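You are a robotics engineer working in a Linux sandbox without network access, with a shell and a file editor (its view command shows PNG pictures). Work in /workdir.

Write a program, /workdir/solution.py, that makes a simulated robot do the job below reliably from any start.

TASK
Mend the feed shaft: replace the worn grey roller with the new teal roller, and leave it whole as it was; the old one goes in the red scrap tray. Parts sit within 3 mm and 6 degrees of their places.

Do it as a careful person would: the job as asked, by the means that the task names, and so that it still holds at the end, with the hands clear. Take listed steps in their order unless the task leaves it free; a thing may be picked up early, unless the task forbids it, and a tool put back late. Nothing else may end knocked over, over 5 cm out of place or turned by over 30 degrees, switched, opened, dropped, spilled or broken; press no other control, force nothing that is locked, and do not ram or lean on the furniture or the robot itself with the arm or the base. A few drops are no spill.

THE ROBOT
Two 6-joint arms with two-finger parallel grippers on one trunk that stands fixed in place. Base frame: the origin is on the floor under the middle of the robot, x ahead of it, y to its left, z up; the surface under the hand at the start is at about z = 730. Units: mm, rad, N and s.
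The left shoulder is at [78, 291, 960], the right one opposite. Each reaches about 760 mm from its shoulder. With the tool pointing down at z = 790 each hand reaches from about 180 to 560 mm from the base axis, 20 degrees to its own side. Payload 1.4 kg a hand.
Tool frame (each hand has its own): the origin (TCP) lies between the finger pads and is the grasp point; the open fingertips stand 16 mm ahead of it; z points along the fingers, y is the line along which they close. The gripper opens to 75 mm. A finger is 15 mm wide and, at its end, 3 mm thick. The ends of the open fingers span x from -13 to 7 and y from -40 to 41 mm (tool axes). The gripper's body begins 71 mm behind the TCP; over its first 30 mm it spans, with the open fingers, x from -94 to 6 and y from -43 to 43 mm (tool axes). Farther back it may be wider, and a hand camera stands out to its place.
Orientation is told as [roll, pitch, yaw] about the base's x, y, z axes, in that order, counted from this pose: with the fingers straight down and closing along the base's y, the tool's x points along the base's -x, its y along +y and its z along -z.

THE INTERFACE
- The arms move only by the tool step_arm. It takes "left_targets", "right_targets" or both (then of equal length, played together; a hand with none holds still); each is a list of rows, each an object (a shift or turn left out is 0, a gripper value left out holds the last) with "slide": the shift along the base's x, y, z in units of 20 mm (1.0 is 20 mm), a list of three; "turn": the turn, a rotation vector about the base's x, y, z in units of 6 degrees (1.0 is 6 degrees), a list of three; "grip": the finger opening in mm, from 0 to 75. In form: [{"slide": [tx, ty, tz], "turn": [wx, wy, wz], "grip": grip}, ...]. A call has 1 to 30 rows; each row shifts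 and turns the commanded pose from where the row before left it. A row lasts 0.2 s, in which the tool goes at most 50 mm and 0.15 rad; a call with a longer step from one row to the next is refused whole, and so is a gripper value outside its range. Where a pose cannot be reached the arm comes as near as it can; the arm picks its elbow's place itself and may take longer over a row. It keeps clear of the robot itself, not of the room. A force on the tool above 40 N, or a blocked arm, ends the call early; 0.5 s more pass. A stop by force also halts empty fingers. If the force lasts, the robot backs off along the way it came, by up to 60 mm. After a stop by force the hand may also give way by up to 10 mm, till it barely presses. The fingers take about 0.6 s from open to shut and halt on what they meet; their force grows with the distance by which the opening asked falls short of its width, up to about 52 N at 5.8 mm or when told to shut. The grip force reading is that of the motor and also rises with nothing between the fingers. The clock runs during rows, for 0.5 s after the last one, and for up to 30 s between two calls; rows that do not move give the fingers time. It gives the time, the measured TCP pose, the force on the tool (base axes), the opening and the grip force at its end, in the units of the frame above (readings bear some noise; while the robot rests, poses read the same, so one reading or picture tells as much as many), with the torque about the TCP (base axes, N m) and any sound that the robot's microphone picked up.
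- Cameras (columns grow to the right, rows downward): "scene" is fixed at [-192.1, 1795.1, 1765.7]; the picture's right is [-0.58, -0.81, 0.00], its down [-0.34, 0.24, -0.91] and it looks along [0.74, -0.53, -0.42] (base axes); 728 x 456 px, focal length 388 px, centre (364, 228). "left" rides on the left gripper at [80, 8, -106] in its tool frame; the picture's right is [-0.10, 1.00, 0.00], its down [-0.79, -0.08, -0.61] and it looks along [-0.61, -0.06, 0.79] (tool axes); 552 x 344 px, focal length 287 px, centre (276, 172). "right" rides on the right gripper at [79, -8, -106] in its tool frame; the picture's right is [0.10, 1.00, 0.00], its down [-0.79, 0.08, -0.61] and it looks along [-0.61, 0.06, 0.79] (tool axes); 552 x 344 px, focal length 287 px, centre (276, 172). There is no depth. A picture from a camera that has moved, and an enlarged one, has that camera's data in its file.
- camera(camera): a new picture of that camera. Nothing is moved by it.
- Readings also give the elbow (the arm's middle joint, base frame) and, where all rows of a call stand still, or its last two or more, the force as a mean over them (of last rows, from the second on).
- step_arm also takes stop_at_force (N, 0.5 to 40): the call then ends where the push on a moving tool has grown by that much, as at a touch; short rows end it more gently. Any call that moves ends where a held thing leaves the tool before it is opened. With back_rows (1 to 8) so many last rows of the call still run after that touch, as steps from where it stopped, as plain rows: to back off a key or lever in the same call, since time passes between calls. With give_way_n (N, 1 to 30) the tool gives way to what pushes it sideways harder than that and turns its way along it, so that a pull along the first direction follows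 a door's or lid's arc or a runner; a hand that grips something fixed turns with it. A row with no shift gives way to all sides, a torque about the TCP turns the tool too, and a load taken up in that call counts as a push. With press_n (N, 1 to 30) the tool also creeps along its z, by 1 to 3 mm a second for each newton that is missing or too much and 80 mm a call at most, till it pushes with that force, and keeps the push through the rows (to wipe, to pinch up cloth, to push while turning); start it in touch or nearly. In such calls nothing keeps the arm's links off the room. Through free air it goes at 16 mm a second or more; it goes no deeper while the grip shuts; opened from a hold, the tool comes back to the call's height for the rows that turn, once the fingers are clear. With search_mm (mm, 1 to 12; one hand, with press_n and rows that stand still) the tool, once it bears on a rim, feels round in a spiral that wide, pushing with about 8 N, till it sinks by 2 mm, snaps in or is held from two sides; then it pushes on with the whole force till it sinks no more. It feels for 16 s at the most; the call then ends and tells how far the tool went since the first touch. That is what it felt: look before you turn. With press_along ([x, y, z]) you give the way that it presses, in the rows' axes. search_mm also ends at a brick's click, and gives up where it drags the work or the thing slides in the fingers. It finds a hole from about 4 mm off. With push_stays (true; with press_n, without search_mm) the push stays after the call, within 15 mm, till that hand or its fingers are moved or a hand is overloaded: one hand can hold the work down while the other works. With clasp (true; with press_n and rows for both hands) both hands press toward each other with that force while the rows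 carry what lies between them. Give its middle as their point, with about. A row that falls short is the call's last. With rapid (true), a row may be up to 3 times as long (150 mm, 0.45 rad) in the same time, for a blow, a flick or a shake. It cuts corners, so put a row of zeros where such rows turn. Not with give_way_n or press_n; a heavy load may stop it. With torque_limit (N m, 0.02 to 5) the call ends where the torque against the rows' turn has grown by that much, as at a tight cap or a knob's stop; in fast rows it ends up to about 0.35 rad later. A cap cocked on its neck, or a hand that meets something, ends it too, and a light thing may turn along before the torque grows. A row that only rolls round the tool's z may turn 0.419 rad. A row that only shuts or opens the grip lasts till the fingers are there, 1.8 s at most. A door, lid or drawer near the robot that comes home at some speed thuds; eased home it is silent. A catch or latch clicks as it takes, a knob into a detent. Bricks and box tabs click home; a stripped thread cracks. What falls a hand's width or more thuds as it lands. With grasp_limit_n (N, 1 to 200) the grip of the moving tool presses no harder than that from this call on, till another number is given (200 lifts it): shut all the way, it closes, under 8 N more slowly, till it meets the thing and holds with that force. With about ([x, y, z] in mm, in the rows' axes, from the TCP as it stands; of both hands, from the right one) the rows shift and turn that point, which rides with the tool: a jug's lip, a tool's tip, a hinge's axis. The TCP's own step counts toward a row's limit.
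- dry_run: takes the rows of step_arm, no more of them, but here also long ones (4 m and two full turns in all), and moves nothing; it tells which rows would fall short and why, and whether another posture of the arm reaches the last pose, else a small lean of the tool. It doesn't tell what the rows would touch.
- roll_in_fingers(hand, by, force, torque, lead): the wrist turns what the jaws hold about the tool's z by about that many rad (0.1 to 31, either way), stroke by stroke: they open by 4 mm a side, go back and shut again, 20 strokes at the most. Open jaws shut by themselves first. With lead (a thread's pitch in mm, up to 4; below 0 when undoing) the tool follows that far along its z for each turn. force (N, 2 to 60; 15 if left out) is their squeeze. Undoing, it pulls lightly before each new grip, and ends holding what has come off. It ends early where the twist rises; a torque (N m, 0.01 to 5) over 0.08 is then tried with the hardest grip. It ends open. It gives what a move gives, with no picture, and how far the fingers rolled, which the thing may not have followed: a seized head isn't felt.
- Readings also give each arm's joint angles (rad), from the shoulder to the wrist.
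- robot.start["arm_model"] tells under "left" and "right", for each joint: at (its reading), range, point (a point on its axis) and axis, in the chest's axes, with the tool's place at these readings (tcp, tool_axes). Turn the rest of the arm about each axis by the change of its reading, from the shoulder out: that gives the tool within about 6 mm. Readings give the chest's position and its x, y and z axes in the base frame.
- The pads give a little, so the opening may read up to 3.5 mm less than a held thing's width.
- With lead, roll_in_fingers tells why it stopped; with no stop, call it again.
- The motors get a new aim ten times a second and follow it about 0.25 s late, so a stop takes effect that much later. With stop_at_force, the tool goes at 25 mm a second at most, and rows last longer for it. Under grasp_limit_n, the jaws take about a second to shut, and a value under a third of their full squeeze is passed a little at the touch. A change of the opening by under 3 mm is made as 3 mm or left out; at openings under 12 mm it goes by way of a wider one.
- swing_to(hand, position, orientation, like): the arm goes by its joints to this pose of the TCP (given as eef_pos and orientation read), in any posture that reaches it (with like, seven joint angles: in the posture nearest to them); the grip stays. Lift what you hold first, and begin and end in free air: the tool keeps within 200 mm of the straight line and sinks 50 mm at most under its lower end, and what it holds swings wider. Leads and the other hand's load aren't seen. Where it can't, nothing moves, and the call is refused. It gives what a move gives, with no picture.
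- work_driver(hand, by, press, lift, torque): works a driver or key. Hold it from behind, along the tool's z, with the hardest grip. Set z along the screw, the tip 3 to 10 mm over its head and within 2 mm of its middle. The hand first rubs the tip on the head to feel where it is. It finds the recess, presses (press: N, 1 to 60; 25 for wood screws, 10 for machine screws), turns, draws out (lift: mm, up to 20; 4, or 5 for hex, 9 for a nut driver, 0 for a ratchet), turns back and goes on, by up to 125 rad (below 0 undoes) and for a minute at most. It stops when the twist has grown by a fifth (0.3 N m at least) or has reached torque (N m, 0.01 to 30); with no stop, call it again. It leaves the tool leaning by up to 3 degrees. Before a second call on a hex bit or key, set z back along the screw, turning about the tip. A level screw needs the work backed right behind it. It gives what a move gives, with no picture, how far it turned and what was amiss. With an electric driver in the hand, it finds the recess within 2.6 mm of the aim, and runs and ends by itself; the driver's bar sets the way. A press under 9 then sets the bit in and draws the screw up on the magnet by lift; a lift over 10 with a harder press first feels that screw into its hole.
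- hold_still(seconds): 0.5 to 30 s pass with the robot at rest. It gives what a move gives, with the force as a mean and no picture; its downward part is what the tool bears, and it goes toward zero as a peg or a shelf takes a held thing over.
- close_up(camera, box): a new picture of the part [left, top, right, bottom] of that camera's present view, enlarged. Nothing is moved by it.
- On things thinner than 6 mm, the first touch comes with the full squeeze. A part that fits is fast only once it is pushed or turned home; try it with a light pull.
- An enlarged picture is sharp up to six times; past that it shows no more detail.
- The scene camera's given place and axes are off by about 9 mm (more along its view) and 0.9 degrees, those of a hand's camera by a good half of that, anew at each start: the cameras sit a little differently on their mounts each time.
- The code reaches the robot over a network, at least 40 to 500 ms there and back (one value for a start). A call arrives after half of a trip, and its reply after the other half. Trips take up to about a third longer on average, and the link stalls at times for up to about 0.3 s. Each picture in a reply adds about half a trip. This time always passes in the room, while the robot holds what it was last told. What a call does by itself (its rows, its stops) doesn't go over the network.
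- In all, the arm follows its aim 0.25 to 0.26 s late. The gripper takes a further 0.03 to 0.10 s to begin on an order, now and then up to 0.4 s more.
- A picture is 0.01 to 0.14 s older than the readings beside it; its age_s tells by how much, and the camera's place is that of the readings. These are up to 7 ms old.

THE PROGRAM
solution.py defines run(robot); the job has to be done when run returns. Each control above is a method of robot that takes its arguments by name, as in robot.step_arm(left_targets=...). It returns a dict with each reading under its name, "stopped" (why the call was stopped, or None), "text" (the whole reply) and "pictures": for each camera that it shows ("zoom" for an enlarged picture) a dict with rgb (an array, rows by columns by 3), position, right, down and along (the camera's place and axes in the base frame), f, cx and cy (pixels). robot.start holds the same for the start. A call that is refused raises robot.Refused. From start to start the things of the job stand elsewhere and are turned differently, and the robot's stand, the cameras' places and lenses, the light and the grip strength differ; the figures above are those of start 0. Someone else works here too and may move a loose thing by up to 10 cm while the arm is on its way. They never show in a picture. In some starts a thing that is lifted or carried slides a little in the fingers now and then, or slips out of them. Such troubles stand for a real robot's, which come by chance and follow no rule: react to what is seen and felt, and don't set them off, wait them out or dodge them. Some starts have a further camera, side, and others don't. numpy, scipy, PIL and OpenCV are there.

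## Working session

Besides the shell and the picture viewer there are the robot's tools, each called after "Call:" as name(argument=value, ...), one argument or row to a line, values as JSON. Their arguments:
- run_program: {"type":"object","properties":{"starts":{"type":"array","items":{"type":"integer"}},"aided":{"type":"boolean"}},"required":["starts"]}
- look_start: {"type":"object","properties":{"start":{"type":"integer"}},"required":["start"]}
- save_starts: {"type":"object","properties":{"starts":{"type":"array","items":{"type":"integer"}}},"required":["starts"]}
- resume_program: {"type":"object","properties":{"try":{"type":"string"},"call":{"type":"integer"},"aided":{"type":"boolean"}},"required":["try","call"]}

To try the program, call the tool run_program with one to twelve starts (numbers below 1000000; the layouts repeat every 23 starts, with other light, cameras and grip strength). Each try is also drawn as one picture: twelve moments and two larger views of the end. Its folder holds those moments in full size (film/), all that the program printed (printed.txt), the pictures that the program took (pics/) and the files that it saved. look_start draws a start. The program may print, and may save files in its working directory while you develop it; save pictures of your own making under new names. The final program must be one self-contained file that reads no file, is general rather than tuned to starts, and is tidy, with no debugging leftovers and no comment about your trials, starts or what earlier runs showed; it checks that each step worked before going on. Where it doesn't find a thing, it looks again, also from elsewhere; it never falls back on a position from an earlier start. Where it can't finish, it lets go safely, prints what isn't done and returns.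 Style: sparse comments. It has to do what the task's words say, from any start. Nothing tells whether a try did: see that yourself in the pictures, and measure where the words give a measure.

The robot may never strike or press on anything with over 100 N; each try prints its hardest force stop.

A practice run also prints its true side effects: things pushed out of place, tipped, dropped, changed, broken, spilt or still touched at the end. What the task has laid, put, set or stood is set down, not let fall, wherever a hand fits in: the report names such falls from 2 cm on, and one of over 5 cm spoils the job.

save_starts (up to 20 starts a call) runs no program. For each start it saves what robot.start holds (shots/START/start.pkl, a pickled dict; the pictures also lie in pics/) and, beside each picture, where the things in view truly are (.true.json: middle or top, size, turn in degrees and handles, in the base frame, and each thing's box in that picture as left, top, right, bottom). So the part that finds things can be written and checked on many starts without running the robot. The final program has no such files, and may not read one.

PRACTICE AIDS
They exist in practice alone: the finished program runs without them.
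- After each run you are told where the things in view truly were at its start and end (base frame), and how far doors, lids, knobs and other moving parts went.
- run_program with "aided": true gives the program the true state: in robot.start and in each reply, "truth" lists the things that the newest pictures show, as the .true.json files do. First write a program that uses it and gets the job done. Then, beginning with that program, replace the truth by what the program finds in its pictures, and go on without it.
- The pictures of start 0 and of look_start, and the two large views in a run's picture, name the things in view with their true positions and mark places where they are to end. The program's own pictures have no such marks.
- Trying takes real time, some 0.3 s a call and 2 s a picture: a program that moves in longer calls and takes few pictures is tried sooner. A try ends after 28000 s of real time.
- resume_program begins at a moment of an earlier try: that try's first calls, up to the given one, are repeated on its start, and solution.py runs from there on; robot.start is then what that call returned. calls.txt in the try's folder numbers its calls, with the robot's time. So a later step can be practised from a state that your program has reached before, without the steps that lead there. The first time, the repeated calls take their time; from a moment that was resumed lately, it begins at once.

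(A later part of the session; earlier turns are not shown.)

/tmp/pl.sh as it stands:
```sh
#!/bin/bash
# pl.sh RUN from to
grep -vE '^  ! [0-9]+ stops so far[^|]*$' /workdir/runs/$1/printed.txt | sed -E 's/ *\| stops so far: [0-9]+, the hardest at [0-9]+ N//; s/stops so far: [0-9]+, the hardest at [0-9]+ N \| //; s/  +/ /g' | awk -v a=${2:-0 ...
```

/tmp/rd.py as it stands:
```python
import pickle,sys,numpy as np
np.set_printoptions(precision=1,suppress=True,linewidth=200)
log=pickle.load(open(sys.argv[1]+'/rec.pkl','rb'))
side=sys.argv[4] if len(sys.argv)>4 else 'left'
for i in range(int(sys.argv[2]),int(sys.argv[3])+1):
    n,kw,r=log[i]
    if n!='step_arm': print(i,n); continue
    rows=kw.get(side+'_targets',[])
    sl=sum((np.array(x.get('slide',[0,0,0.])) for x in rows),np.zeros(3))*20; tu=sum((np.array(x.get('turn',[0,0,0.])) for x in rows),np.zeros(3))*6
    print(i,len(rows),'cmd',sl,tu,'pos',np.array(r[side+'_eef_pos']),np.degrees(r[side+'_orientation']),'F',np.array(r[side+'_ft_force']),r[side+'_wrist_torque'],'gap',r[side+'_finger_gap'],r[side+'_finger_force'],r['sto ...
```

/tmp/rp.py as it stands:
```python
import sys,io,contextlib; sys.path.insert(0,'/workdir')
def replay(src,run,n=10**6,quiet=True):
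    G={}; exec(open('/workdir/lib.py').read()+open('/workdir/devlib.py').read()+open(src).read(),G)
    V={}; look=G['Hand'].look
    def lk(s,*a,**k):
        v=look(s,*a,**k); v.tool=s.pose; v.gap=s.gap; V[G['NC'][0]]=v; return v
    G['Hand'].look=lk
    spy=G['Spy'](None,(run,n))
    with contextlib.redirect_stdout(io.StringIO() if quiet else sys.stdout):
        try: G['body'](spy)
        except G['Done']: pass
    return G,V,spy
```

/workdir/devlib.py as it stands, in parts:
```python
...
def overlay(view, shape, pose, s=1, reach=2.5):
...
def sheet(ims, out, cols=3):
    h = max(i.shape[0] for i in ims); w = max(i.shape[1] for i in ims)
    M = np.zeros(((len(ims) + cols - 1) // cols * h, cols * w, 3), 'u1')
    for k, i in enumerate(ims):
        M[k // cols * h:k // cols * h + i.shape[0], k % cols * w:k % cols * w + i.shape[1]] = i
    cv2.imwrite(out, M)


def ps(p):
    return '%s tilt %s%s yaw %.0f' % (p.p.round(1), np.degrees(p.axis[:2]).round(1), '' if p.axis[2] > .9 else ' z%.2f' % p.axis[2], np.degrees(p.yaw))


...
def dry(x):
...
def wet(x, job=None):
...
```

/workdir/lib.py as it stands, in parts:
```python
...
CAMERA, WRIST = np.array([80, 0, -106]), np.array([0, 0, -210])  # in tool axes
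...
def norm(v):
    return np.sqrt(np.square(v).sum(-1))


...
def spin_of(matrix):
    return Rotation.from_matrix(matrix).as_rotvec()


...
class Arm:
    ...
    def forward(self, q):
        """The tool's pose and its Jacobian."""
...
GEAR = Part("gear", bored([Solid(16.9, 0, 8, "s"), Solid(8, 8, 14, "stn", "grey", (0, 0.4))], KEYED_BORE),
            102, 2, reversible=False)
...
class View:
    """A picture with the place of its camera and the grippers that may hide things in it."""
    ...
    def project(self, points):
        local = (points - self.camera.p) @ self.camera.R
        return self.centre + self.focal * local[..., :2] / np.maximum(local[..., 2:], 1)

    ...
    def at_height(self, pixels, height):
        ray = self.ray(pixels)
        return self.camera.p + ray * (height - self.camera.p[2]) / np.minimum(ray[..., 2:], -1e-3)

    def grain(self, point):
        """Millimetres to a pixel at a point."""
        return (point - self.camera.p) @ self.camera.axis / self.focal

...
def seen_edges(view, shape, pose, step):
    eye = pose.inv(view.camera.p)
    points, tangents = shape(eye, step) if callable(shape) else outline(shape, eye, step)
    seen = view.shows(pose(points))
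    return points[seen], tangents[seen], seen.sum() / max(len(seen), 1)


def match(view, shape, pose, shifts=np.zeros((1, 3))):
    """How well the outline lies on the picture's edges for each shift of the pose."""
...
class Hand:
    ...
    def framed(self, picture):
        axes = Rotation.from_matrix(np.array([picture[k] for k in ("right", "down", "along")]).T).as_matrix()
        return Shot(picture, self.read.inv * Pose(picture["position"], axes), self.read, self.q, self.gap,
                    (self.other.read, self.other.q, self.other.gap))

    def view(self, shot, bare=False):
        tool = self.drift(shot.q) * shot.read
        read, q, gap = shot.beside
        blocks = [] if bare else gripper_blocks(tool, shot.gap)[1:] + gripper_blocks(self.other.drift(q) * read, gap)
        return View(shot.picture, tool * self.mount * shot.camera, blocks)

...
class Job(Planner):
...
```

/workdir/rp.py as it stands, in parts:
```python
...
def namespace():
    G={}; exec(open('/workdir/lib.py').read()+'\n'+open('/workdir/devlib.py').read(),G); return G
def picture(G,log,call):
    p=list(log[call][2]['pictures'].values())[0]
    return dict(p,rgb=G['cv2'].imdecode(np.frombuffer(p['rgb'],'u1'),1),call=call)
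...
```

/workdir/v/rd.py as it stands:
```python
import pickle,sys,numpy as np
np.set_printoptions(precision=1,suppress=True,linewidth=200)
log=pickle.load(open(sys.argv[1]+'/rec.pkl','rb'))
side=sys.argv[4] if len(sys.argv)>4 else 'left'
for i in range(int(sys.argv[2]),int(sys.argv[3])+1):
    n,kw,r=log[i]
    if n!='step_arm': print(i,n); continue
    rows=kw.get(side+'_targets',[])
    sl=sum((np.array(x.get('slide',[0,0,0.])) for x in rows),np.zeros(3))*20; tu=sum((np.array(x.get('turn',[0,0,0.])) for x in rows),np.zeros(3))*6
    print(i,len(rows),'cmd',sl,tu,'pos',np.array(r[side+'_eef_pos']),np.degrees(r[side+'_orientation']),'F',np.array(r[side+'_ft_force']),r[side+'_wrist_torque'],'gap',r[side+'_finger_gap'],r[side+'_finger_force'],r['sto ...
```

```bash
cd /workdir && /tmp/pl.sh 041_start9 0 262 | grep -E "set_down|sight |Setback|inspect|pick|take_off|survey" | cut -c1-140; ls runs/041_start9; echo; /tmp/pl.sh 041_start13 | grep -vE "sight_stand|close_on|see_load|stopped in row" | cut -c1-130
```

```text
[36] survey <[430.5 73.4 730. ] tilt [0. 0.] yaw -165> [290.04 200.59 734. ] 5 q [0.81 0.8 0.86]
[41] inspect True <[ 644.7 -113. 738.8] tilt [-0.2 0.3] yaw 68> q [0.31 0.24 0.28]
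[41] take_off cap
[65] set_down L <[443.3 170.7 730. ] tilt [0. 0.1] yaw -139>
[72] sight True <[445.4 169.8 733.2] tilt [0. 0.1] yaw -139> q [0.94] F [ 1. 0. -2.] gap 35.7
[72] take_off gear
[81] set_down L <[471.7 -40. 730.1] tilt [0.2 0.2] yaw -159>
Setback: something is in the way of the gear
[95] set_down L <[597.8 4.8 744.8] tilt [ 13.1 -14.5] yaw -168>
[107] inspect True <[596.4 11.2 740.5] tilt [-0. -0.] yaw 171> q [0.39 0.45 0.28]
[107] take_off feed
[118] set_down L <[472.4 -38.9 730. ] tilt [-0.2 -0.2] yaw -149>
[126] sight True <[472.5 -37.9 731.5] tilt [-0.1 -0.2] yaw -149> q [0.86] F [ 4. -4. -2.] gap 43.0
[126] take_off spacer
[137] set_down L <[387.5 -12.4 730. ] tilt [-0.1 -0.1] yaw -144>
Setback: the spacer slipped out of the left hand
[152] inspect False [383.69 -8.13 742. ] q [0.14 0.11 0.14]
[171] inspect True <[319.6 70.3 735.1] tilt [0. 0.] yaw -2> q [0.37 0.38 0.33]
[171] take_off grey
[194] pick R teal G(yaw -90 pitch 45)
[198] sight True <[ 638.6 -107.4 736.7] tilt [-0.1 0.3] yaw 67> q [0.6] F [-4. -2. 2.] gap 48.0
[206] set_down R <[613.2 -51.8 740.6] tilt [5.4 3.9] yaw 124>
[215] sight True <[610.9 -52.8 738.8] tilt [5.1 4.2] yaw 129> q [0.44] F [ 1. -0. -2.] gap 47.6
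[215] pick R teal G(yaw -130 pitch 41)
[218] sight False None q [0.39] F [-1. -0. 1.] gap 57.6
Setback: the new teal roller isn't where it was
[234] inspect True <[614.8 -56.7 736.1] tilt [-0. 0.1] yaw 125> q [0.42 0.3 0.3 ]
[234] pick R teal G(yaw -90 pitch 36)
[238] sight True <[611.3 -50.9 736.6] tilt [0.1 0.2] yaw 127> q [0.66] F [-4. -2. 1.] gap 47.6
Setback: the left hand didn't get where it should
[259] set_down R <[402.3 -10.9 730. ] tilt [ 0. -0.] yaw 120>
calls.txt
film
film.png
pics
printed.txt
rec.pkl
solution.py
states.pkl

[32] survey <[431.6 52.4 730. ] tilt [0. 0.] yaw -100> [271.27 150.11 734. ] 5 q [0.83 0.82 0.89]
[32] find teal
[36] inspect True <[ 619.4 -147.8 739.2] tilt [-0.1 0.3] yaw 118> q [0.39 0.38 0.39]
[36] take_off cap
[50] hold_stand <[408.4 29.8 759.3] tilt [34.1 32.2] z-0.57 yaw -47> q [] F [-4. -3. 14.] gap 0.0
 ! 65 heard: pop 
[65] pull_cap q [] F [ 1. -0. -2.] gap 15.8
[70] set_down L <[362. -18.1 730. ] tilt [0.1 0.1] yaw -107>
[76] touch_down 6.0 q [] F [ 0. 1. -0.] gap 15.8
[79] sight True <[365.1 -23.7 733.9] tilt [0.1 0.1] yaw -107> q [0.74] F [ 1. -0. -1.] gap 35.8
[79] take_off gear
[88] set_down L <[334.1 23.9 730. ] tilt [0.1 0.1] yaw -125>
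[94] touch_down 2.7 q [] F [-2. 1. 2.] gap 32.7
[97] sight True <[335.4 22.5 732.4] tilt [0.2 0.1] yaw -125> q [0.75] F [ 0. -1. -1.] gap 52.7
[97] take_off feed
[106] set_down L <[433.1 151.7 730. ] tilt [-0. -0.2] yaw -61>
[110] touch_down 2.4 q [] F [-3. 2. 1.] gap 22.0
[113] sight True <[433.1 151.1 732. ] tilt [ 0. -0.2] yaw -61> q [0.88] F [ 1. -1. -2.] gap 42.0
[113] take_off spacer
[124] set_down L <[418. -60.6 730. ] tilt [0.1 0.1] yaw -95>
[130] touch_down 4.8 q [] F [-2. -0. 1.] gap 13.4
[133] sight True <[421.5 -63.8 735.2] tilt [0.1 0.1] yaw -95> q [0.95] F [-1. 0. -3.] gap 33.4
[133] take_off grey
[144] scrap L
[146] find_tray [277.24 162.75 734. ] q [] F [-0. 1. -1.] gap 27.5
[151] touch_down -0.2 q [] F [-1. 2. -0.] gap 27.5
[155] find_tray [277.32 161.39 734. ] q [] F [ 1. 0. -2.] gap 47.5
[155] pick R teal G(yaw -90 pitch 25)
[159] sight True <[ 619.8 -143.7 738.5] tilt [-0.1 0.3] yaw 118> q [0.73] F [-9. -2. 0.] gap 47.9
[167] set_down R <[281.3 -15.3 730. ] tilt [-0.3 -0.1] yaw -168>
[171] touch_down -1.6 q [] F [1. 2. 2.] gap 27.6
[174] sight True <[281.9 -16.3 728.9] tilt [-0.2 -0.1] yaw -166> q [0.82] F [ 0. 1. -2.] gap 47.6
[174] pick L teal G(yaw 90 pitch 36)
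[178] sight True <[283. -17.4 731.4] tilt [-0.2 -0.2] yaw -167> q [0.68] F [0. 0. 2.] gap 47.5
[184] put_on L
[193] gauge <[ -0.2 -3.7 130. ] tilt [-0.5 1. ] yaw -0> q [0.97 0.92 0.58] F [ 2. -1. 2.] gap 27.6
[197] gauge <[ 0.5 -1.3 129.6] tilt [-0.4 0.6] yaw 0> q [0.94 0.94 0.59] F [ 1. -0. 1.] gap 27.6
[198] feel_down <[-1.4 1. 96.7] tilt [-0.4 -0.2] yaw 0> q [] F [-2. 0. 2.] gap 27.6
[199] feel_down <[-1.5 0.9 93.3] tilt [-0.4 -0.2] yaw 0> q [] F [-4. 0. 7.] gap 27.6
[201] feel_down <[-1.3 0.4 62.8] tilt [-0.2 -0.3] yaw -0> q [] F [-1. 0. 3.] gap 27.6
[203] feel_down <[-1.7 0.7 36.6] tilt [-0.1 -0.2] yaw -0> q [] F [-2. 1. 4.] gap 27.6
[205] feel_down <[-2.2 0.5 30.2] tilt [-0.1 -0.2] yaw -0> q [] F [-5. 2. 15.] gap 27.6
[208] seated False q [0.81]
Setback: the new teal roller isn't on its seat
[208] recover
[218] seated True q [0.8]
[218] find_stand <[434.3 53.3 731.1] tilt [ 0. -0.] yaw -100> [277.32 161.39 734. ] 1 q [0.86 0.91 0.8 ]
[218] pick L spacer G(yaw 50 pitch 30)
[221] sight True <[421.4 -63.3 734.1] tilt [-0. 0.] yaw -95> q [0.9] F [ 0. -0. 1.] gap 34.6
[227] put_on L
[236] gauge <[ 1.7 0.7 134. ] tilt [0. 0.2] yaw 0> q [0.82 0.78 0.55] F [0. 0. 1.] gap 13.5
[240] gauge <[ 1.3 0.1 127.7] tilt [ 0. -0.2] yaw -0> q [0.86 0.8 0.51] F [ 1. -1. 1.] gap 13.5
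[241] feel_down <[ 0.9 -1.2 61.8] tilt [ 0.1 -0.1] yaw 0> q [] F [-1. 1. 2.] gap 13.4
[244] seated True q [0.66]
[244] pick L feed G(yaw 50 pitch 30)
[248] sight True <[433.2 151.4 731.1] tilt [ 0. -0.] yaw -72> q [0.89] F [ 0. -0. 1.] gap 44.4
[256] put_on L
[265] gauge <[ 0.6 0.9 132.6] tilt [ 0.5 -0.3] yaw 0> q [0.79 0.79 0.66] F [-0. -0. 2.] gap 23.0
[269] gauge <[ 0. 0.3 128.3] tilt [ 0.6 -0.3] yaw 0> q [0.84 0.76 0.68] F [-0. -1. 1.] gap 23.0
[270] feel_down <[ 1. -1. 77.8] tilt [-0. -0.7] yaw -0> q [] F [-1. 1. 3.] gap 23.0
[273] seated True q [0.87]
[273] pick L gear G(yaw 50 pitch 30)
[277] sight True <[334.3 22.1 732.1] tilt [0.2 0.1] yaw -125> q [0.74] F [1. 0. 2.] gap 54.0
[283] put_on L
[292] gauge <[ 1.1 -0.4 133.2] tilt [-0.2 0.8] yaw 0> q [0.75 0.78 0.66] F [1. 0. 1.] gap 32.2
[296] gauge <[ 0.9 0.1 128.7] tilt [-0.1 0.4] yaw 0> q [0.72 0.74 0.67] F [-0. 0. 1.] gap 32.2
[297] feel_down <[ 1. -0.8 102.7] tilt [-0.2 0.2] yaw 0> q [] F [ 1. -0. 3.] gap 32.2
[300] seated True q [0.82]
[300] pick L cap G(yaw 50 pitch 30)
[304] sight True <[365.9 -22.4 733.3] tilt [0. 0.] yaw -97> q [0.72] F [-0. -1. 1.] gap 37.2
[310] put_on L
[319] gauge <[ 3. 3.1 131.1] tilt [-0.1 -0.1] yaw 0> q [0.69 0.77 0.68] F [-0. 1. 1.] gap 15.6
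[323] gauge <[ 0.8 -0.5 128.4] tilt [0. 0.1] yaw 0> q [0.77 0.78 0.61] F [-0. 0. 2.] gap 15.6
 ! 324 the left tool went since the first touch: [0.4, 0.6, -4.1] 
[324] feel_down <[ 0.6 -0.2 117.6] tilt [-0.3 -0.4] yaw -1> q [] F [-4. 3. 6.] gap 15.6
[327] seated True q [0.86]
[327] press_cap L
Setback: the cap hasn't snapped home
[343] recover
[352] find_stand <[433.8 53.2 731. ] tilt [-0. 0.2] yaw -100> [277.32 161.39 734. ] 5 q [0.93 0.79]
[352] press_cap L
Setback: the cap hasn't snapped home
[367] recover
[376] find_stand <[434.1 54.1 731.2] tilt [-0.1 0.1] yaw -100> [277.32 161.39 734. ] 5 q [0.88 0.86]
[376] take_off cap
[385] hold_stand <[409.1 30.3 759.5] tilt [34.1 32.2] z-0.57 yaw -47> q [] F [-1. -1. 10.] gap 0.0
 ! 391 heard: snap 
 ! 397 heard: pop 
[397] pull_cap q [] F [ 0. -1. -1.] gap 15.8
[402] set_down L <[376.2 -17.3 730.2] tilt [1. 1.] yaw -85>
[408] touch_down 6.7 q [] F [-1. 0. 3.] gap 15.8
[411] sight True <[377.9 -18.7 737.6] tilt [1. 1.] yaw -85> q [0.72] F [ 0. -0. -2.] gap 35.8
[411] pick L cap G(yaw 40 pitch 30)
[414] sight True <[378.2 -18.4 737.5] tilt [-0. 0.] yaw -85> q [0.66] F [ 1. -1. -1.] gap 35.8
[422] put_on L
[431] gauge <[ 3.5 4.8 130.8] tilt [ 0.4 -0.5] yaw 0> q [0.71 0.78 0.79] F [-4. 2. 0.] gap 15.5
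[435] gauge <[ 1.7 -1.3 128.2] tilt [ 0.4 -0.1] yaw -0> q [0.7 0.8 0.8] F [-0. 1. 0.] gap 15.5
[439] gauge <[ -1. -0. 127.1] tilt [0.4 0. ] yaw -0> q [0.7 0.77 0.75] F [-3. 1. 0.] gap 15.5
 ! 440 the left tool went since the first touch: [0.2, 0.1, -0.1] 
[440] feel_down <[ -0.6 0.4 117.8] tilt [-0.9 -0.1] yaw -1> q [] F [0. 1. 7.] gap 15.5
[443] seated True q [0.82]
[443] press_cap L
Setback: the cap hasn't snapped home
[464] recover
[473] find_stand <[435. 54.5 731.2] tilt [-0.1 0.2] yaw -100> [277.32 161.39 734. ] 5 q [0.94 0.91]
[473] press_cap L
Setback: the cap hasn't snapped home
[490] recover
[499] find_stand <[435.4 54.8 731.4] tilt [-0.2 0.3] yaw -100> [277.32 161.39 734. ] 5 q [0.93 0.86]
[499] take_off cap
[508] hold_stand <[410.4 32.3 759.8] tilt [34.1 32.3] z-0.57 yaw -47> q [] F [-4. -2. 10.] gap 0.0
[518] pull_cap q [] F [-0. -0. -1.] gap 15.7
[523] set_down L <[377.8 -16. 730.1] tilt [-0.3 -0.3] yaw -104>
[529] touch_down 5.8 q [] F [ 1. -2. 1.] gap 15.7
[532] sight True <[382.2 -21.4 734.6] tilt [-0.3 -0.3] yaw -104> q [0.72] F [ 1. -1. -3.] gap 35.8
[532] pick L cap G(yaw 60 pitch 30)
[535] sight True <[382.6 -22.2 733.3] tilt [0. 0.] yaw -105> q [0.73] F [-2. 2. 1.] gap 35.8
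[541] put_on L
[550] gauge <[ 5.9 2. 128.9] tilt [-1. 0.5] yaw 0> q [0.73 0.79 0.65] F [1. 0. 1.] gap 15.6
[554] gauge <[ 1.2 -1.1 127.9] tilt [-0.5 0.3] yaw 0> q [0.71 0.76 0.58] F [ 1. -0. 1.] gap 15.6
 ! 555 the left tool went since the first touch: [0.4, 0.5, -4.0] 
[555] feel_down <[ 1.3 -0.5 117.3] tilt [-0.5 -0.4] yaw -0> q [] F [-5. 3. 7.] gap 15.6
[558] seated True q [0.9]
[558] press_cap L
Setback: the cap hasn't snapped home
[576] recover
[585] find_stand <[435.5 55.5 731.9] tilt [-0.3 -0. ] yaw -100> [277.32 161.39 734. ] 5 q [0.87 0.9 ]
[585] press_cap L
 ! 595 heard: snap 
[597] check
[602] find_stand <[435.2 55. 732. ] tilt [-0.3 -0.1] yaw -100> [277.32 161.39 734. ] 5 q [0.9 0.92]
[604] find_tray [277.95 162.16 734. ] q [] F [-0. -1. 1.] gap 74.9
[609] undone [] setbacks 6
[609] cpu 56 MB 299
```

```bash
cd /workdir && /tmp/pl.sh 041_start9 78 108 | cut -c1-150; /tmp/pl.sh 041_start9 194 262 | cut -c1-190; python3 rp.py runs/041_start9 83:b 107:b,-1 401 415:b,-1 418 447:0,1 447:b c4 2>&1 | tail -20
```

```text
[78] close_on q [] F [0. 0. 1.] gap 32.7
[81] set_down L <[471.7 -40. 730.1] tilt [0.2 0.2] yaw -159>
[83] see_load <[ 9.2 -16.3 8.8] tilt [-26.7 46.7] z-0.34 yaw 120> q [0.31 0.83 0.33] F [-1. 0. 2.] gap 32.7
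 ! 84 stopped in row 7 (left hand): the force on the tool passed its limit at 40 N (the readings are from after the stop) 
 ! 85 stopped in row 2 ( []
 ! 86 stopped in row 2 ( []
 ! 87 stopped in row 2 ( []
[87] touch_down 21.3 q [] F [-1. 1. 15.] gap 32.7
Setback: something is in the way of the gear
[87] recover
[95] find_stand <[431.4 73. 729.1] tilt [0.3 0.2] yaw -165> [290.04 200.59 734. ] 3 q [0.97 0.94]
[95] set_down L <[597.8 4.8 744.8] tilt [ 13.1 -14.5] yaw -168>
[97] see_load <[ 9.6 -16.5 8.4] tilt [-26.7 46.7] z-0.34 yaw 120> q [0.77 0.58] F [-2. 1. 1.] gap 32.7
 ! 99 stopped in row 5 ( []
 ! 100 stopped in row 6 ( []
[100] touch_down 0.7 q [] F [ 1. -1. 0.] gap 32.7
[102] find gear
[107] inspect True <[596.4 11.2 740.5] tilt [-0. -0.] yaw 171> q [0.39 0.45 0.28]
[107] take_off feed
[194] find_tray [285.12 199.05 734. ] q [] F [ 1. -1. 2.] gap 54.8
[194] pick R teal G(yaw -90 pitch 45)
[198] sight True <[ 638.6 -107.4 736.7] tilt [-0.1 0.3] yaw 67> q [0.6] F [-4. -2. 2.] gap 48.0
[204] close_on q [] F [ 1. -1. -0.] gap 27.6
[206] see_load <[-4.7 7.3 18.9] tilt [ 2.3 -40.3] z-0.71 yaw -87> q [0.12 0.23 0.23] F [-1. 1. -2.] gap 27.6
[206] set_down R <[613.2 -51.8 740.6] tilt [5.4 3.9] yaw 124>
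[208] see_load <[-3.7 7.3 18.8] tilt [ 2.4 -40.3] z-0.71 yaw -86> q [0.64 0.61] F [-3. -2. 0.] gap 27.6
 ! 210 stopped in row 2 ( []
 ! 211 stopped in row 2 ( []
 ! 212 stopped in row 8 ( []
[212] touch_down -2.2 q [] F [-1. 0. 2.] gap 27.6
[215] sight True <[610.9 -52.8 738.8] tilt [5.1 4.2] yaw 129> q [0.44] F [ 1. -0. -2.] gap 47.6
[215] pick R teal G(yaw -130 pitch 41)
[218] sight False None q [0.39] F [-1. -0. 1.] gap 57.6
Setback: the new teal roller isn't where it was
[218] recover
[228] seated False q [0.23]
[228] find_stand <[431. 73. 729.4] tilt [0.3 0. ] yaw -165> [285.12 199.05 734. ] 0 q [0.95 0.96 0.23]
[228] find teal
[234] inspect True <[614.8 -56.7 736.1] tilt [-0. 0.1] yaw 125> q [0.42 0.3 0.3 ]
[234] pick R teal G(yaw -90 pitch 36)
[238] sight True <[611.3 -50.9 736.6] tilt [0.1 0.2] yaw 127> q [0.66] F [-4. -2. 1.] gap 47.6
[244] close_on q [] F [1. 0. 2.] gap 27.5
[246] see_load <[-4.1 9.8 27.1] tilt [ 0.3 -33.9] z-0.81 yaw -90> q [0.19 0.27 0.28] F [-1. -1. -2.] gap 27.5
[246] put_on R
 ! 249 left hand out of reach, approached as far as the arm can: row 10 (row 10: the arm would meet the other arm; short by 17.0 mm and 0.035 rad) 
 ! 250 left hand out of reach, approached as far as the arm can: row 2 (row 2: the arm would meet the other arm; short by 26.0 mm and 0.052 rad) 
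Setback: the left hand didn't get where it should
[250] recover
 ! 253 right hand out of reach, approached as far as the arm can: row 1 (row 1: the arm would meet the other arm; short by 7.0 mm and 0.0 rad) 
[259] find_stand <[430.3 73.1 729.5] tilt [0.4 0.1] yaw -165> [285.12 199.05 734. ] 0 q [0.96 0.97]
[259] set_down R <[402.3 -10.9 730. ] tilt [ 0. -0.] yaw 120>
[262] see_load <[-4.2 9.4 27.3] tilt [ 0.2 -33.9] z-0.81 yaw -90> q [0.23 0.22 0.22] F [0. 0. 2.] gap 27.5
83 [472.8 -41.3 762. ] tilt [ 28.5 -23.2] z0.77 yaw -159 q 0.83 share 0.59
Traceback (most recent call last):
  File "/workdir/rp.py", line 13, in <module>
    fs=[max(fs,key=lambda f:f[4])] if k=='b' else [fs[int(x)] for x in k.split(',')] if k else fs
                                                      ~~~^^^
ValueError: invalid literal for int() with base 10: 'b'
```

```bash
cd /workdir && python3 rp.py runs/041_start9 83:0 83:b 107:-1 401 415:-1 418 447:0 447:b c4 2>&1 | tail -20
```

```text
83 [471.7 -40.4 763.3] tilt [0.2 0.3] yaw -159 q 0.29 share 0.88
83 [472.8 -41.3 762. ] tilt [ 28.5 -23.2] z0.77 yaw -159 q 0.83 share 0.59
107 [590.8   9.  739.3] tilt [-0. -0.] yaw 1 q 0.28 share 1.00
401 [587.9 -26.2 742.3] tilt [-0. -0.] yaw 171 q 0.20 share 1.00
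415 [592.3   2.2 738. ] tilt [-0. -0.] yaw -1 q 0.21 share 0.93
418 [597.9  13.5 739.8] tilt [-0. -0.] yaw 14 q 0.74 share 1.00
447 [578.5  13.6 772.9] tilt [ 0.4 -0.3] yaw -79 q 0.54 share 0.88
447 [573.   14.2 775.5] tilt [37.2  0.3] z0.76 yaw -79 q 0.67 share 0.60
```

View /workdir/v/a.png

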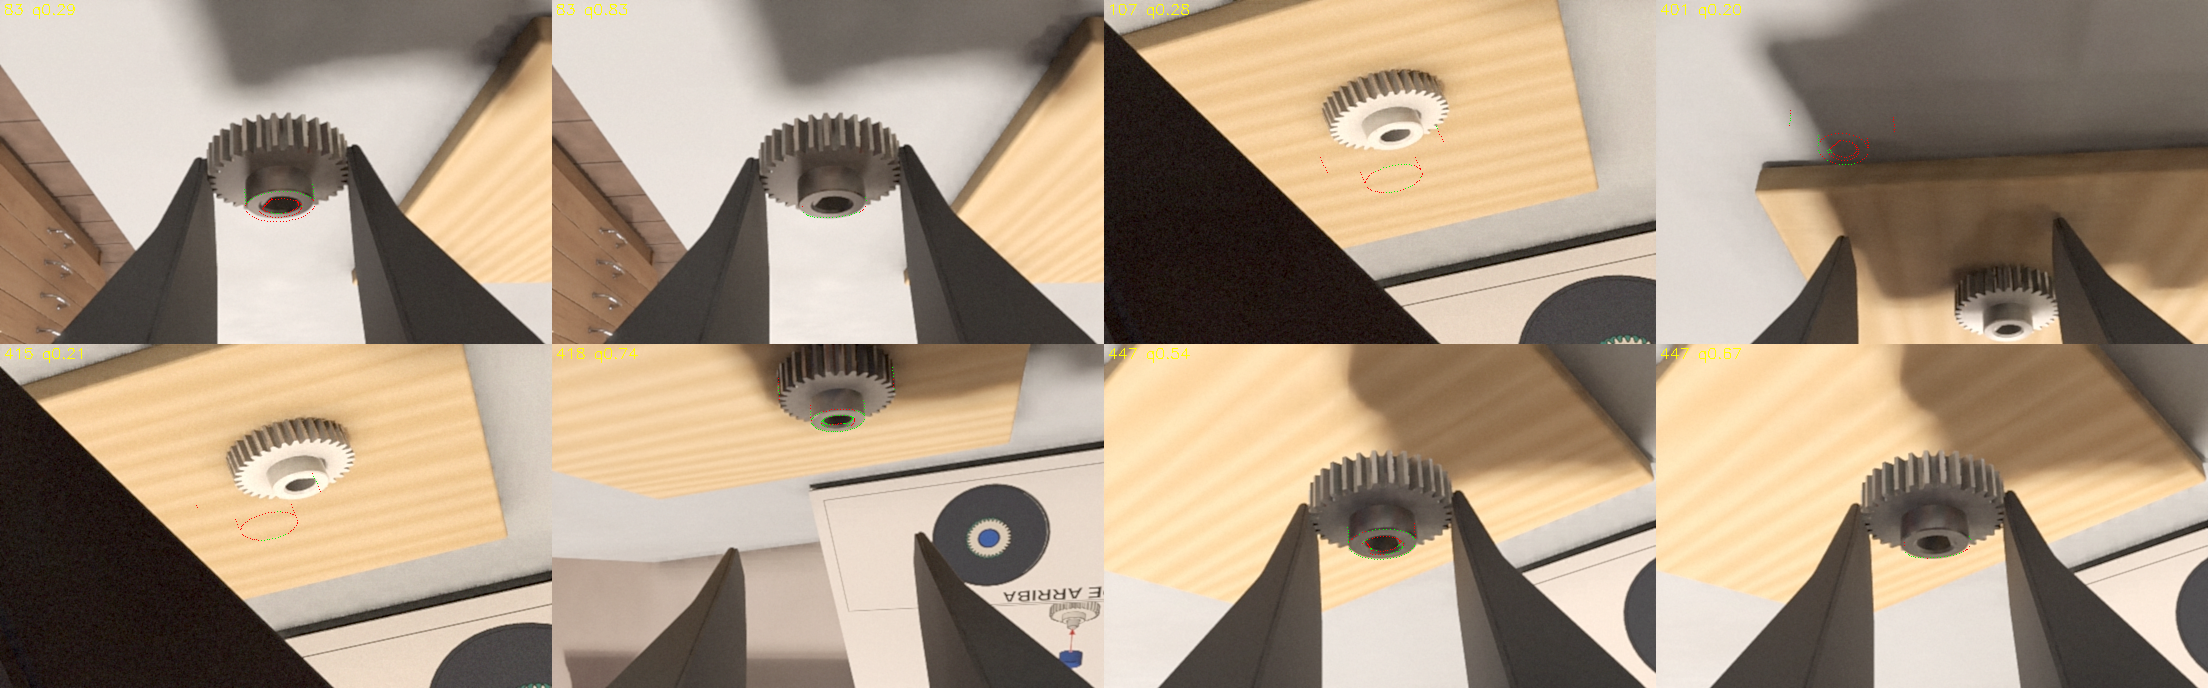

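```bash
cd /workdir && cat > /tmp/ld.py <<'E'
import sys,pickle,numpy as np,cv2
sys.path.insert(0,'/workdir'); import rp
G=rp.namespace(); globals().update({k:v for k,v in G.items() if not k.startswith('__')})
fit=G['_fit']
_c={}
def load(run):
    if run not in _c:
        if len(_c)>1: _c.clear()
        st=pickle.load(open('/workdir/runs/'+run+'/states.pkl','rb')); _c[run]=(pickle.load(open('/workdir/runs/'+run+'/rec.pkl','rb')),st[0],st[1])
    return _c[run]
def views_at(run,call,k=0):
    log,states,fits=load(run); n,vs,shape,pose,q,share=[f for f in fits if f[0]==call][k]
    return [View(rp.picture(G,log,c),wet(cam),list(b)) for c,cam,b in vs],wet(shape),wet(pose)
def job_at(run,n):
    log,states,fits=load(run); n=max(k for k in states if k<=n)
    class R: start=log[0][2]; Refused=KeyError; mark=staticmethod(lambda:None)
    c=Job(R)
    for o,d in zip((c,c.left,c.right),states[n]): o.__dict__.update(wet(d,c))
    return c
def view_of(run,call):
    log=load(run)[0]; c=job_at(run,call); h=getattr(c,log[call][1]['camera'])
    return h.view(h.framed(rp.picture(G,log,call)))
E
cat > /tmp/t.py <<'E'
exec(open('/tmp/ld.py').read())
v,shape,pose=views_at('041_start9',401); v=v[0]
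c=job_at('041_start9',400); p=c.places[GEAR]; print(ps(p), v.project(p(GEAR.middle)), v.grain(p.p), ps(c.left.pose), len(seen_edges(v,shape,p,1)[0]), seen_edges(v,shape,p,1)[2])
print(ps(v.camera), v.at_height(np.array([[349,300]]),746))
print(load('041_start9')[0][401][1])
E
python3 /tmp/t.py; python3 /tmp/rd.py runs/041_start9 397 402
```

```text
[596.4  11.2 740.5] tilt [-0. -0.] yaw 171 [269.1   62.09] 0.2925288610154389 [596.6  12.2 809.2] tilt [ 19.8 -21.3] z-0.86 yaw -44 127 1.0
[530.6  99.6 863.4] tilt [ 32.6 -42.4] z-0.36 yaw 43 [[ 750.9  -129.08  746.  ]]
{'camera': 'left', 'box': [106, 0, 422, 197]}
397 close_up
398 3 cmd [0. 0. 0.] [0. 0. 0.] pos [395.3  78.7 842.6] [  3.4 -33.8 -38.7] F [-1.2 -0.7 -0.8] [0.04, 0.0, 0.0] gap 54.0 0.0 
399 0 cmd [0. 0. 0.] [0. 0. 0.] pos [395.1  78.5 842.7] [  3.4 -33.8 -38.7] F [ 1.1 -0.6 -0.8] [0.0, 0.03, 0.0] gap 54.0 0.1 
400 13 cmd [203.4 -90.4 -28.1] [  3.1  -0.9 -13.9] pos [602.6 -15.6 820.6] [  6.1 -34.1 -54.6] F [-4.4  3.   0.8] [-0.04, -0.04, 0.02] gap 54.0 0.1 
401 close_up
402 9 cmd [  0.4  -1.4 111. ] [ 0.3 -0.8 -0.1] pos [587.8  -6.  783.3] [  4.7 -29.5 -54.9] F [-6.6  3.5 -3.9] [0.04, 0.08, 0.01] gap 54.0 0.2 stopped in row 3 (left hand): the force on the tool passed its limit at 40 N (the readings are from after the stop); the commanded pose is now the measured one
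```

```bash
cd /workdir && cat > /tmp/t.py <<'E'
exec(open('/tmp/ld.py').read())
log=load('041_start9')[0]
for i in (396,399,400,401,402,403,404,417,418,419,420,421,422,423,424,436,437):
    r=log[i][2]; print(i,log[i][0],r.get('time_s'),r.get('left_joint angles'),r.get('left_elbow'),r.get('left_eef_pos'),[ (k,p.get('age_s'),np.round(p['position']),np.round(p['along'],2)) for k,p in r['pictures'].items()])
print(log[402][2]['text']); print(log[402][1]); print(log[400][1])
c=job_at('041_start9',400); print(c.left.arm.low,c.left.arm.high,np.degrees(c.left.offsets), c.left.lag)
E
python3 /tmp/t.py
```

```text
396 step_arm 777.7 [0.6, 0.302, 0.0, 2.128, 0.122, 1.593, -0.063] [140.9, 244.1, 1212.2] [395.1, 78.6, 842.0] []
399 step_arm 782.8 [0.597, 0.298, 0.0, 2.128, 0.122, 1.587, -0.065] [141.0, 245.1, 1212.1] [395.1, 78.5, 842.7] []
400 step_arm 786.3 [0.515, 1.337, 0.0, 0.384, 0.831, 1.431, -0.363] [301.2, 164.0, 1021.0] [602.6, -15.6, 820.6] []
401 close_up None None None None [('zoom', 0.022, array([529.,  84., 868.]), array([ 0.57, -0.76, -0.3 ]))]
402 step_arm 789.5 [0.515, 1.344, 0.0, 0.49, 0.805, 1.435, -0.386] [300.9, 163.0, 1020.1] [587.8, -6.0, 783.3] []
403 step_arm 791.0 [0.515, 1.285, 0.0, 0.588, 0.726, 1.435, -0.386] [297.9, 164.9, 1034.1] [591.4, -8.5, 791.4] []
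404 step_arm 792.1 [0.515, 1.285, 0.0, 0.593, 0.726, 1.435, -0.386] [298.0, 164.8, 1034.9] [590.4, -7.8, 789.7] []
417 step_arm 815.6 [0.705, 1.162, 0.0, 0.906, 0.394, 2.377, 0.813] [260.0, 130.0, 1065.1] [592.8, -24.7, 816.9] []
418 close_up None None None None [('zoom', 0.034, array([466., -65., 807.]), array([0.95, 0.31, 0.09]))]
419 step_arm 817.4 [0.696, 1.176, 0.0, 0.92, 0.38, 2.377, 0.813] [262.1, 130.9, 1060.9] [592.5, -18.3, 804.3] []
420 step_arm 818.5 [0.695, 1.223, 0.0, 0.915, 0.349, 2.374, 0.815] [266.0, 128.9, 1050.0] [593.3, -16.8, 782.3] []
421 step_arm 820.0 [0.695, 1.243, 0.0, 0.915, 0.332, 2.374, 0.815] [266.9, 127.0, 1045.0] [592.7, -17.4, 772.2] []
422 step_arm 820.9 [0.695, 1.239, 0.0, 0.888, 0.372, 2.372, 0.831] [267.0, 127.1, 1046.0] [592.8, -17.8, 778.6] []
423 step_arm 822.4 [0.696, 1.255, 0.0, 0.888, 0.361, 2.372, 0.833] [267.9, 126.0, 1042.0] [591.9, -18.2, 771.1] []
424 step_arm 823.9 [0.695, 1.255, 0.0, 0.885, 0.358, 2.375, 0.836] [267.9, 126.0, 1042.0] [593.6, -18.7, 772.9] []
436 step_arm 846.2 [0.604, 1.1, 0.0, 0.869, 0.597, 1.876, 0.506] [270.0, 155.0, 1080.0] [572.8, -17.3, 818.7] []
437 close_up None None None None [('zoom', 0.037, array([446.,  -4., 856.]), array([ 0.96, -0.09, -0.27]))]
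time_s: 789.5
left_eef_pos: [587.8, -6.0, 783.3]
left_orientation: [0.082, -0.515, -0.958]
left_ft_force: [-6.6, 3.5, -3.9]
left_wrist_torque: [0.04, 0.08, 0.01]
left_finger_gap: 54.0
left_finger_force: 0.2
left_joint angles: [0.515, 1.344, 0.0, 0.49, 0.805, 1.435, -0.386]
left_elbow: [300.9, 163.0, 1020.1]
left hand out of reach, approached as far as the arm can: row 2 (row 2: the arm is stretched; short by 8.0 mm and 0.0 rad)
right_eef_pos: [266.1, -346.7, 961.4]
right_orientation: [-0.037, -0.202, 0.021]
right_ft_force: [0.0, 0.1, 0.3]
right_wrist_torque: [-0.01, -0.01, -0.05]
right_finger_gap: 74.5
right_finger_force: 0.0
right_joint angles: [-0.185, -0.26, 0.0, 2.108, 1.087, 1.566, -0.201]
right_elbow: [13.1, -290.8, 1215.0]
left joints allow a turn about the tool's z of: [1.571, -2.443]
chest position: [0.1, -0.0, 960.1]
chest axes: [[1.0, 0.0, 0.0], [0.0, 1.0, 0.0], [0.0, 0.0, 1.0]]
head pan, tilt: [0.314, 1.087]
stops so far: 2, the hardest at 40 N
stopped in row 3 (left hand): the force on the tool passed its limit at 40 N (the readings are from after the stop); the commanded pose is now the measured one
{'left_targets': [{'slide': [0.002639049277886585, -0.00877948562158828, 0.693482928574771], 'turn': [0.00634178081362253, -0.0165572722771039, -0.0015499020839532965]}, {'slide': [0.002639049277886585, -0.00877948562158828, 0.693482928574771], 'turn': [0.00634178081362253, -0.0165572722771039, -0.0015499020839532965]}, {'slide': [0.002639049277886585, -0.00877948562158828, 0.693482928574771], 'turn': [0.00634178081362253, -0.0165572722771039, -0.0015499020839532965]}, {'slide': [0.002639049277886585, -0.00877948562158828, 0.693482928574771], 'turn': [0.00634178081362253, -0.0165572722771039, -0.0015499020839532965]}, {'slide': [0.002639049277886585, -0.00877948562158828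, 0.693482928574771], 'turn': [0.00634178081362253, -0.0165572722771039, -0.0015499020839532965]}, {'slide': [0.002639049277886585, -0.00877948562158828, 0.693482928574771], 'turn': [0.00634178081362253, -0.0165572722771039, -0.0015499020839532965]}, {'slide': [0.002639049277886585, -0.00877948562158828, 0.693482928574771], 'turn': [0.00634178081362253, -0.0165572722771039, -0.0015499020839532965]}, {'slide': [0.002639049277886585, -0.00877948562158828, 0.693482928574771], 'turn': [0.00634178081362253, -0.0165572722771039, -0.0015499020839532965]}, {}]}
{'left_targets': [{'slide': [-0.018250975179725515, 0.005216464492618419, 1.375340026282108], 'turn': [-0.008174773401521038, 0.01456697139875527, -0.0020398186274291088]}, {'slide': [-0.018250975179725515, 0.005216464492618419, 1.375340026282108], 'turn': [-0.008174773401521038, 0.01456697139875527, -0.0020398186274291088]}, {'slide': [-0.018250975179725515, 0.005216464492618419, 1.375340026282108], 'turn': [-0.008174773401521038, 0.01456697139875527, -0.0020398186274291088]}, {'slide': [1.6931112179729193, -0.745592092056526, 0.03534959803244912], 'turn': [-0.07005058090563877, -0.3234130327598064, -0.3990344445992593]}, {'slide': [1.6931112179729193, -0.745592092056526, 0.03534959803244912], 'turn': [-0.07005058090563877, -0.3234130327598064, -0.3990344445992593]}, {'slide': [1.6931112179729193, -0.745592092056526, 0.03534959803244912], 'turn': [-0.07005058090563877, -0.3234130327598064, -0.3990344445992593]}, {'slide': [1.684649244027209, -0.7484055406005374, 0.03078929940827872], 'turn': [-0.07345057174282657, -0.32184971503131093, -0.40174389947495115]}, {'slide': [1.684649244027209, -0.7484055406005374, 0.03078929940827872], 'turn': [-0.07345057174282657, -0.32184971503131093, -0.40174389947495115]}, {'slide': [1.684649244027209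, -0.7484055406005374, 0.03078929940827872], 'turn': [-0.07345057174282657, -0.32184971503131093, -0.40174389947495115]}, {'slide': [0.0313210452395064, -0.017844334480278334, -1.9096137906404294], 'turn': [0.3259817306237196, 0.5808298400666061, 0.03309746428582432]}, {'slide': [0.0313210452395064, -0.017844334480278334, -1.9096137906404294], 'turn': [0.3259817306237196, 0.5808298400666061, 0.03309746428582432]}, {'slide': [0.0313210452395064, -0.017844334480278334, -1.9096137906404294], 'turn': [0.3259817306237196, 0.5808298400666061, 0.03309746428582432]}, {}]}
[-2.58 -1.54  0.03 -1.54  0.03 -2.06] [3.02 2.06 3.05 1.54 3.11 2.06] [-2.57  0.22  0.49  4.11 -1.98  0.48] [ -2.84 -12.63  22.69  -0.01  -0.08  -0.04]
```

```bash
cd /workdir && ls runs/041_start9/pics | head -5; ls runs/041_start9/pics | wc -l; ls runs/041_start9/film; grep -nE "^(39[6-9]|40[0-4])\b" runs/041_start9/calls.txt | cut -c1-150; cat > /tmp/t.py <<'E'
exec(open('/tmp/ld.py').read())
ims=[]
c=job_at('041_start9',400); p=c.places[GEAR]
for call in (397,401,418,437):
    v=view_of('041_start9',call); ims.append(overlay(v,GEAR.solids,p)); print(call,v.focal,v.centre,ps(v.camera), v.project(p.p))
sheet(ims,'/workdir/v/a.png',2)
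E
python3 /tmp/t.py
```

```text
000_left.json
000_left.png
000_right.json
000_right.png
000_scene.json
444
00_0s.png
01_37s.png
02_105s.png
03_146s.png
04_205s.png
05_287s.png
06_445s.png
07_612s.png
08_774s.png
09_905s.png
10_1120s.png
11_1282s.png
396:396 777.7 s step_arm
397:397 777.9 s close_up
398:398 779.6 s step_arm
399:399 782.8 s step_arm
400:400 786.3 s step_arm
401:401 786.5 s close_up
402:402 789.5 s step_arm
403:403 791.0 s step_arm
404:404 792.1 s step_arm
397 377.3 [268.9 216.1] [297.2 168.  885.3] tilt [ 41.3 -32.6] z-0.40 yaw 56 [333.23 210.29]
401 501.8 [296.5 299.8] [530.6  99.6 863.4] tilt [ 32.6 -42.4] z-0.36 yaw 43 [267.61  43.88]
418 433.4 [275.5 258.9] [477.5 -36.  804.5] tilt [54.  19.2] z0.02 yaw 113 [277.3   29.22]
437 504.4 [280.8 301.4] [455.4  17.8 854.2] tilt [53.6 -3.1] z-0.35 yaw 88 [280.84 133.04]
```

View /workdir/v/a.png

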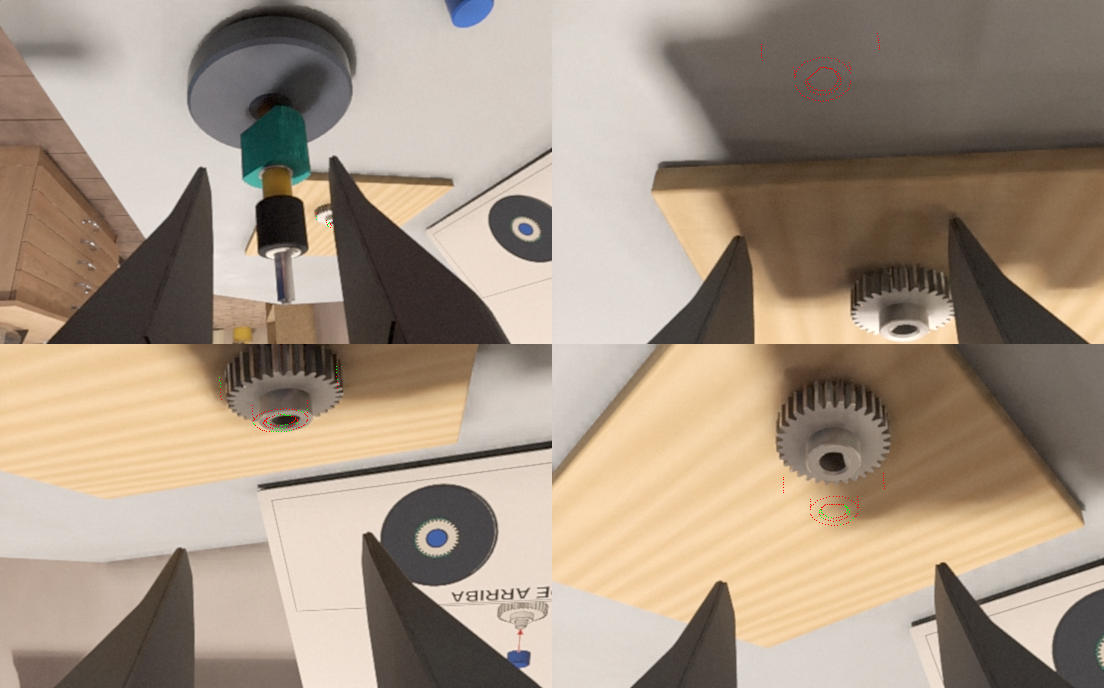

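```bash
cd /workdir && cat > /tmp/t.py <<'E'
exec(open('/tmp/ld.py').read())
for s in (2,3,5,9,10,12,13,18):
    log=load('041_start%d'%s)[0]
    for side in ('left','right'):
        e=[(i,r[side+'_joint angles'][3]) for i,(n,k,r) in enumerate(log) if n=='step_arm' and side+'_targets' in k]
        lo=[(i,round(x,2)) for i,x in e if x<0.8]
        print(s,side,'min %.2f'%min(x for i,x in e),lo[:14])
    print('   40N:',[i for i,(n,k,r) in enumerate(log) if n=='step_arm' and 'limit at 40' in r['text']],'reach',[i for i,(n,k,r) in enumerate(log) if n=='step_arm' and 'out of reach' in r['text']])
c=job_at('041_start9',400); a=c.left.arm
for e in (0.1,0.2,0.25,0.3,0.4,0.5,0.6,0.7,0.8,1.0):
    q=np.array([0,1.3,e,0.5,1.57,0]); print(e, norm(a.forward(q)[0](WRIST)-a.forward(np.r_[q[:1],0,0,0,0,0])[0].p*0-a.points[1]).round(1), a.points[:3].round(0).tolist() if e==.1 else '')
E
python3 /tmp/t.py
```

```text
2 left min 0.63 [(436, 0.79), (438, 0.79), (440, 0.79), (450, 0.74), (451, 0.71), (452, 0.63), (453, 0.63), (464, 0.77), (466, 0.77), (468, 0.79), (474, 0.71), (475, 0.72)]
2 right min 0.70 [(33, 0.72), (178, 0.7), (180, 0.74), (181, 0.79), (182, 0.79), (184, 0.77)]
   40N: [] reach []
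3 left min 0.51 [(219, 0.51), (393, 0.54)]
3 right min 1.06 []
   40N: [] reach []
5 left min 1.08 []
5 right min 1.09 []
   40N: [377] reach []
9 left min 0.38 [(40, 0.7), (42, 0.71), (105, 0.76), (108, 0.76), (233, 0.73), (400, 0.38), (402, 0.49), (403, 0.59), (446, 0.76)]
9 right min 0.29 [(221, 0.31), (222, 0.29)]
   40N: [84, 402] reach [249, 250, 253, 402]
10 left min 0.26 [(182, 0.33), (185, 0.44), (186, 0.44), (203, 0.53), (204, 0.51), (221, 0.37), (222, 0.34), (239, 0.34), (240, 0.32), (257, 0.45), (258, 0.45), (275, 0.49), (276, 0.5), (293, 0.33)]
10 right min 0.45 [(27, 0.45)]
   40N: [] reach [182, 293, 327]
12 left min 0.45 [(347, 0.45)]
12 right min 0.91 []
   40N: [] reach []
13 left min 1.18 []
13 right min 0.48 [(33, 0.48), (158, 0.65), (160, 0.67), (161, 0.72), (162, 0.72), (163, 0.72), (164, 0.73), (165, 0.74), (166, 0.67)]
   40N: [] reach []
18 left min 0.41 [(238, 0.41), (295, 0.49), (300, 0.47), (301, 0.47)]
18 right min 0.30 [(370, 0.3)]
   40N: [] reach [205, 370]
0.1 516.5 [[60.0, 300.0, 919.0], [78.0, 291.0, 960.0], [110.0, 275.0, 1222.0]]
0.2 514.9 
0.25 513.7 
0.3 512.1 
0.4 508.0 
0.5 502.6 
0.6 495.9 
0.7 488.1 
0.8 479.0 
1.0 457.2 
```

```bash
cd /workdir && cat > /tmp/t.py <<'E'
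exec(open('/tmp/ld.py').read())
import re
cases=[]
for s in (2,3,5,9,10,12,13,18):
    run='041_start%d'%s; log,states,fits=load(run)
    for l in open('runs/'+run+'/printed.txt'):
        m=re.match(r'\[(\d+)\] +see_load',l)
        if m:
            n=int(m.group(1)); c=job_at(run,n-1); side=log[n][1]['camera']; h=getattr(c,side); before=h.held
            c2=job_at(run,n); h2=getattr(c2,side); after=h2.held; part=h.load
            tool=h2.pose; v=view_of(run,n)
            d=(after(part.middle)-before(part.middle)); a=np.degrees(spin_of(after.R@before.R.T))
            fs=[f for f in fits if f[0]==n]
            cases.append((s,n,dry(part),dry(tool),dry(before),(dict(rp.picture(G,log,n)),dry(v.camera),v.blocks)))
            if norm(d)>3 or norm(a)>4: print(s,n,part.name,d.round(1),a.round(0),'q0 %.2f'%fs[0][4],len(fs))
print(len(cases)); pickle.dump(cases,open('/tmp/loads.pkl','wb'))
E
python3 /tmp/t.py
```

```text
2 205 new teal roller [-4.1 -0.3  2.1] [-3. -0. -4.] q0 0.53 24
3 90 gear [-3.9 -1.1  0.8] [ 0.  0. -0.] q0 0.66 2
3 189 new teal roller [-2.5  0.3  1.1] [ 4. -0.  5.] q0 0.60 2
5 74 cap [ 0.7  0.6 -4. ] [-0. -0.  0.] q0 0.85 2
5 92 gear [-3.3 -1.   1.5] [-0.  0.  0.] q0 0.75 2
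5 145 worn grey roller [-2.3 -2.   0.8] [0. 0. 1.] q0 0.73 2
5 314 cap [-0.4  1.  -1.5] [-0. 11.  0.] q0 0.55 2
5 336 cap [-6.3 -1.3  7.3] [ 0.  8. -0.] q0 0.40 24
5 447 cap [ 2.7  1.1 -6.5] [-0. -0.  0.] q0 0.64 2
5 481 cap [-3.6 -0.3 -0.3] [-0.  7.  0.] q0 0.64 2
9 83 gear [-5.3 -0.2  5.1] [-0. 40.  0.] q0 0.29 24
9 246 new teal roller [-2.5 -1.3  1.8] [0. 0. 0.] q0 0.59 24
9 426 gear [-1.  -0.3 -3.1] [-0.  8.  0.] q0 0.75 2
9 447 gear [-3.6  0.   2.4] [-0. 40.  0.] q0 0.54 24
9 475 gear [ 3.4 -2.9  1.7] [ 0. -0. -0.] q0 0.50 24
10 74 cap [ 1.   0.3 -2.9] [-0.  0.  0.] q0 0.93 2
12 72 cap [ 0.1  0.3 -3.5] [ 0. -0. -0.] q0 0.96 2
12 92 gear [-3.2 -1.   1.5] [0. 0. 0.] q0 0.77 2
12 164 new teal roller [  9.2   0.4 -10. ] [ 0. -0.  0.] q0 0.38 24
13 72 cap [ 0.4  0.1 -3.3] [-0. -0.  0.] q0 1.00 2
13 184 new teal roller [-2.9  0.8  0.2] [-1. -2. -1.] q0 0.58 24
13 310 cap [ 2.1  0.6 -4.3] [-0. -0.  0.] q0 0.91 2
13 404 cap [ 2.1  0.1 -4.7] [-0. -0.  0.] q0 0.90 2
13 541 cap [ 2.8  0.9 -4.9] [ 0. -0. -0.] q0 0.90 2
18 68 cap [ 1.1  0.3 -3.5] [-0. -0.  0.] q0 0.85 2
18 185 new teal roller [-0.1  3.7  0.9] [ 1. -0.  2.] q0 0.68 2
166
```

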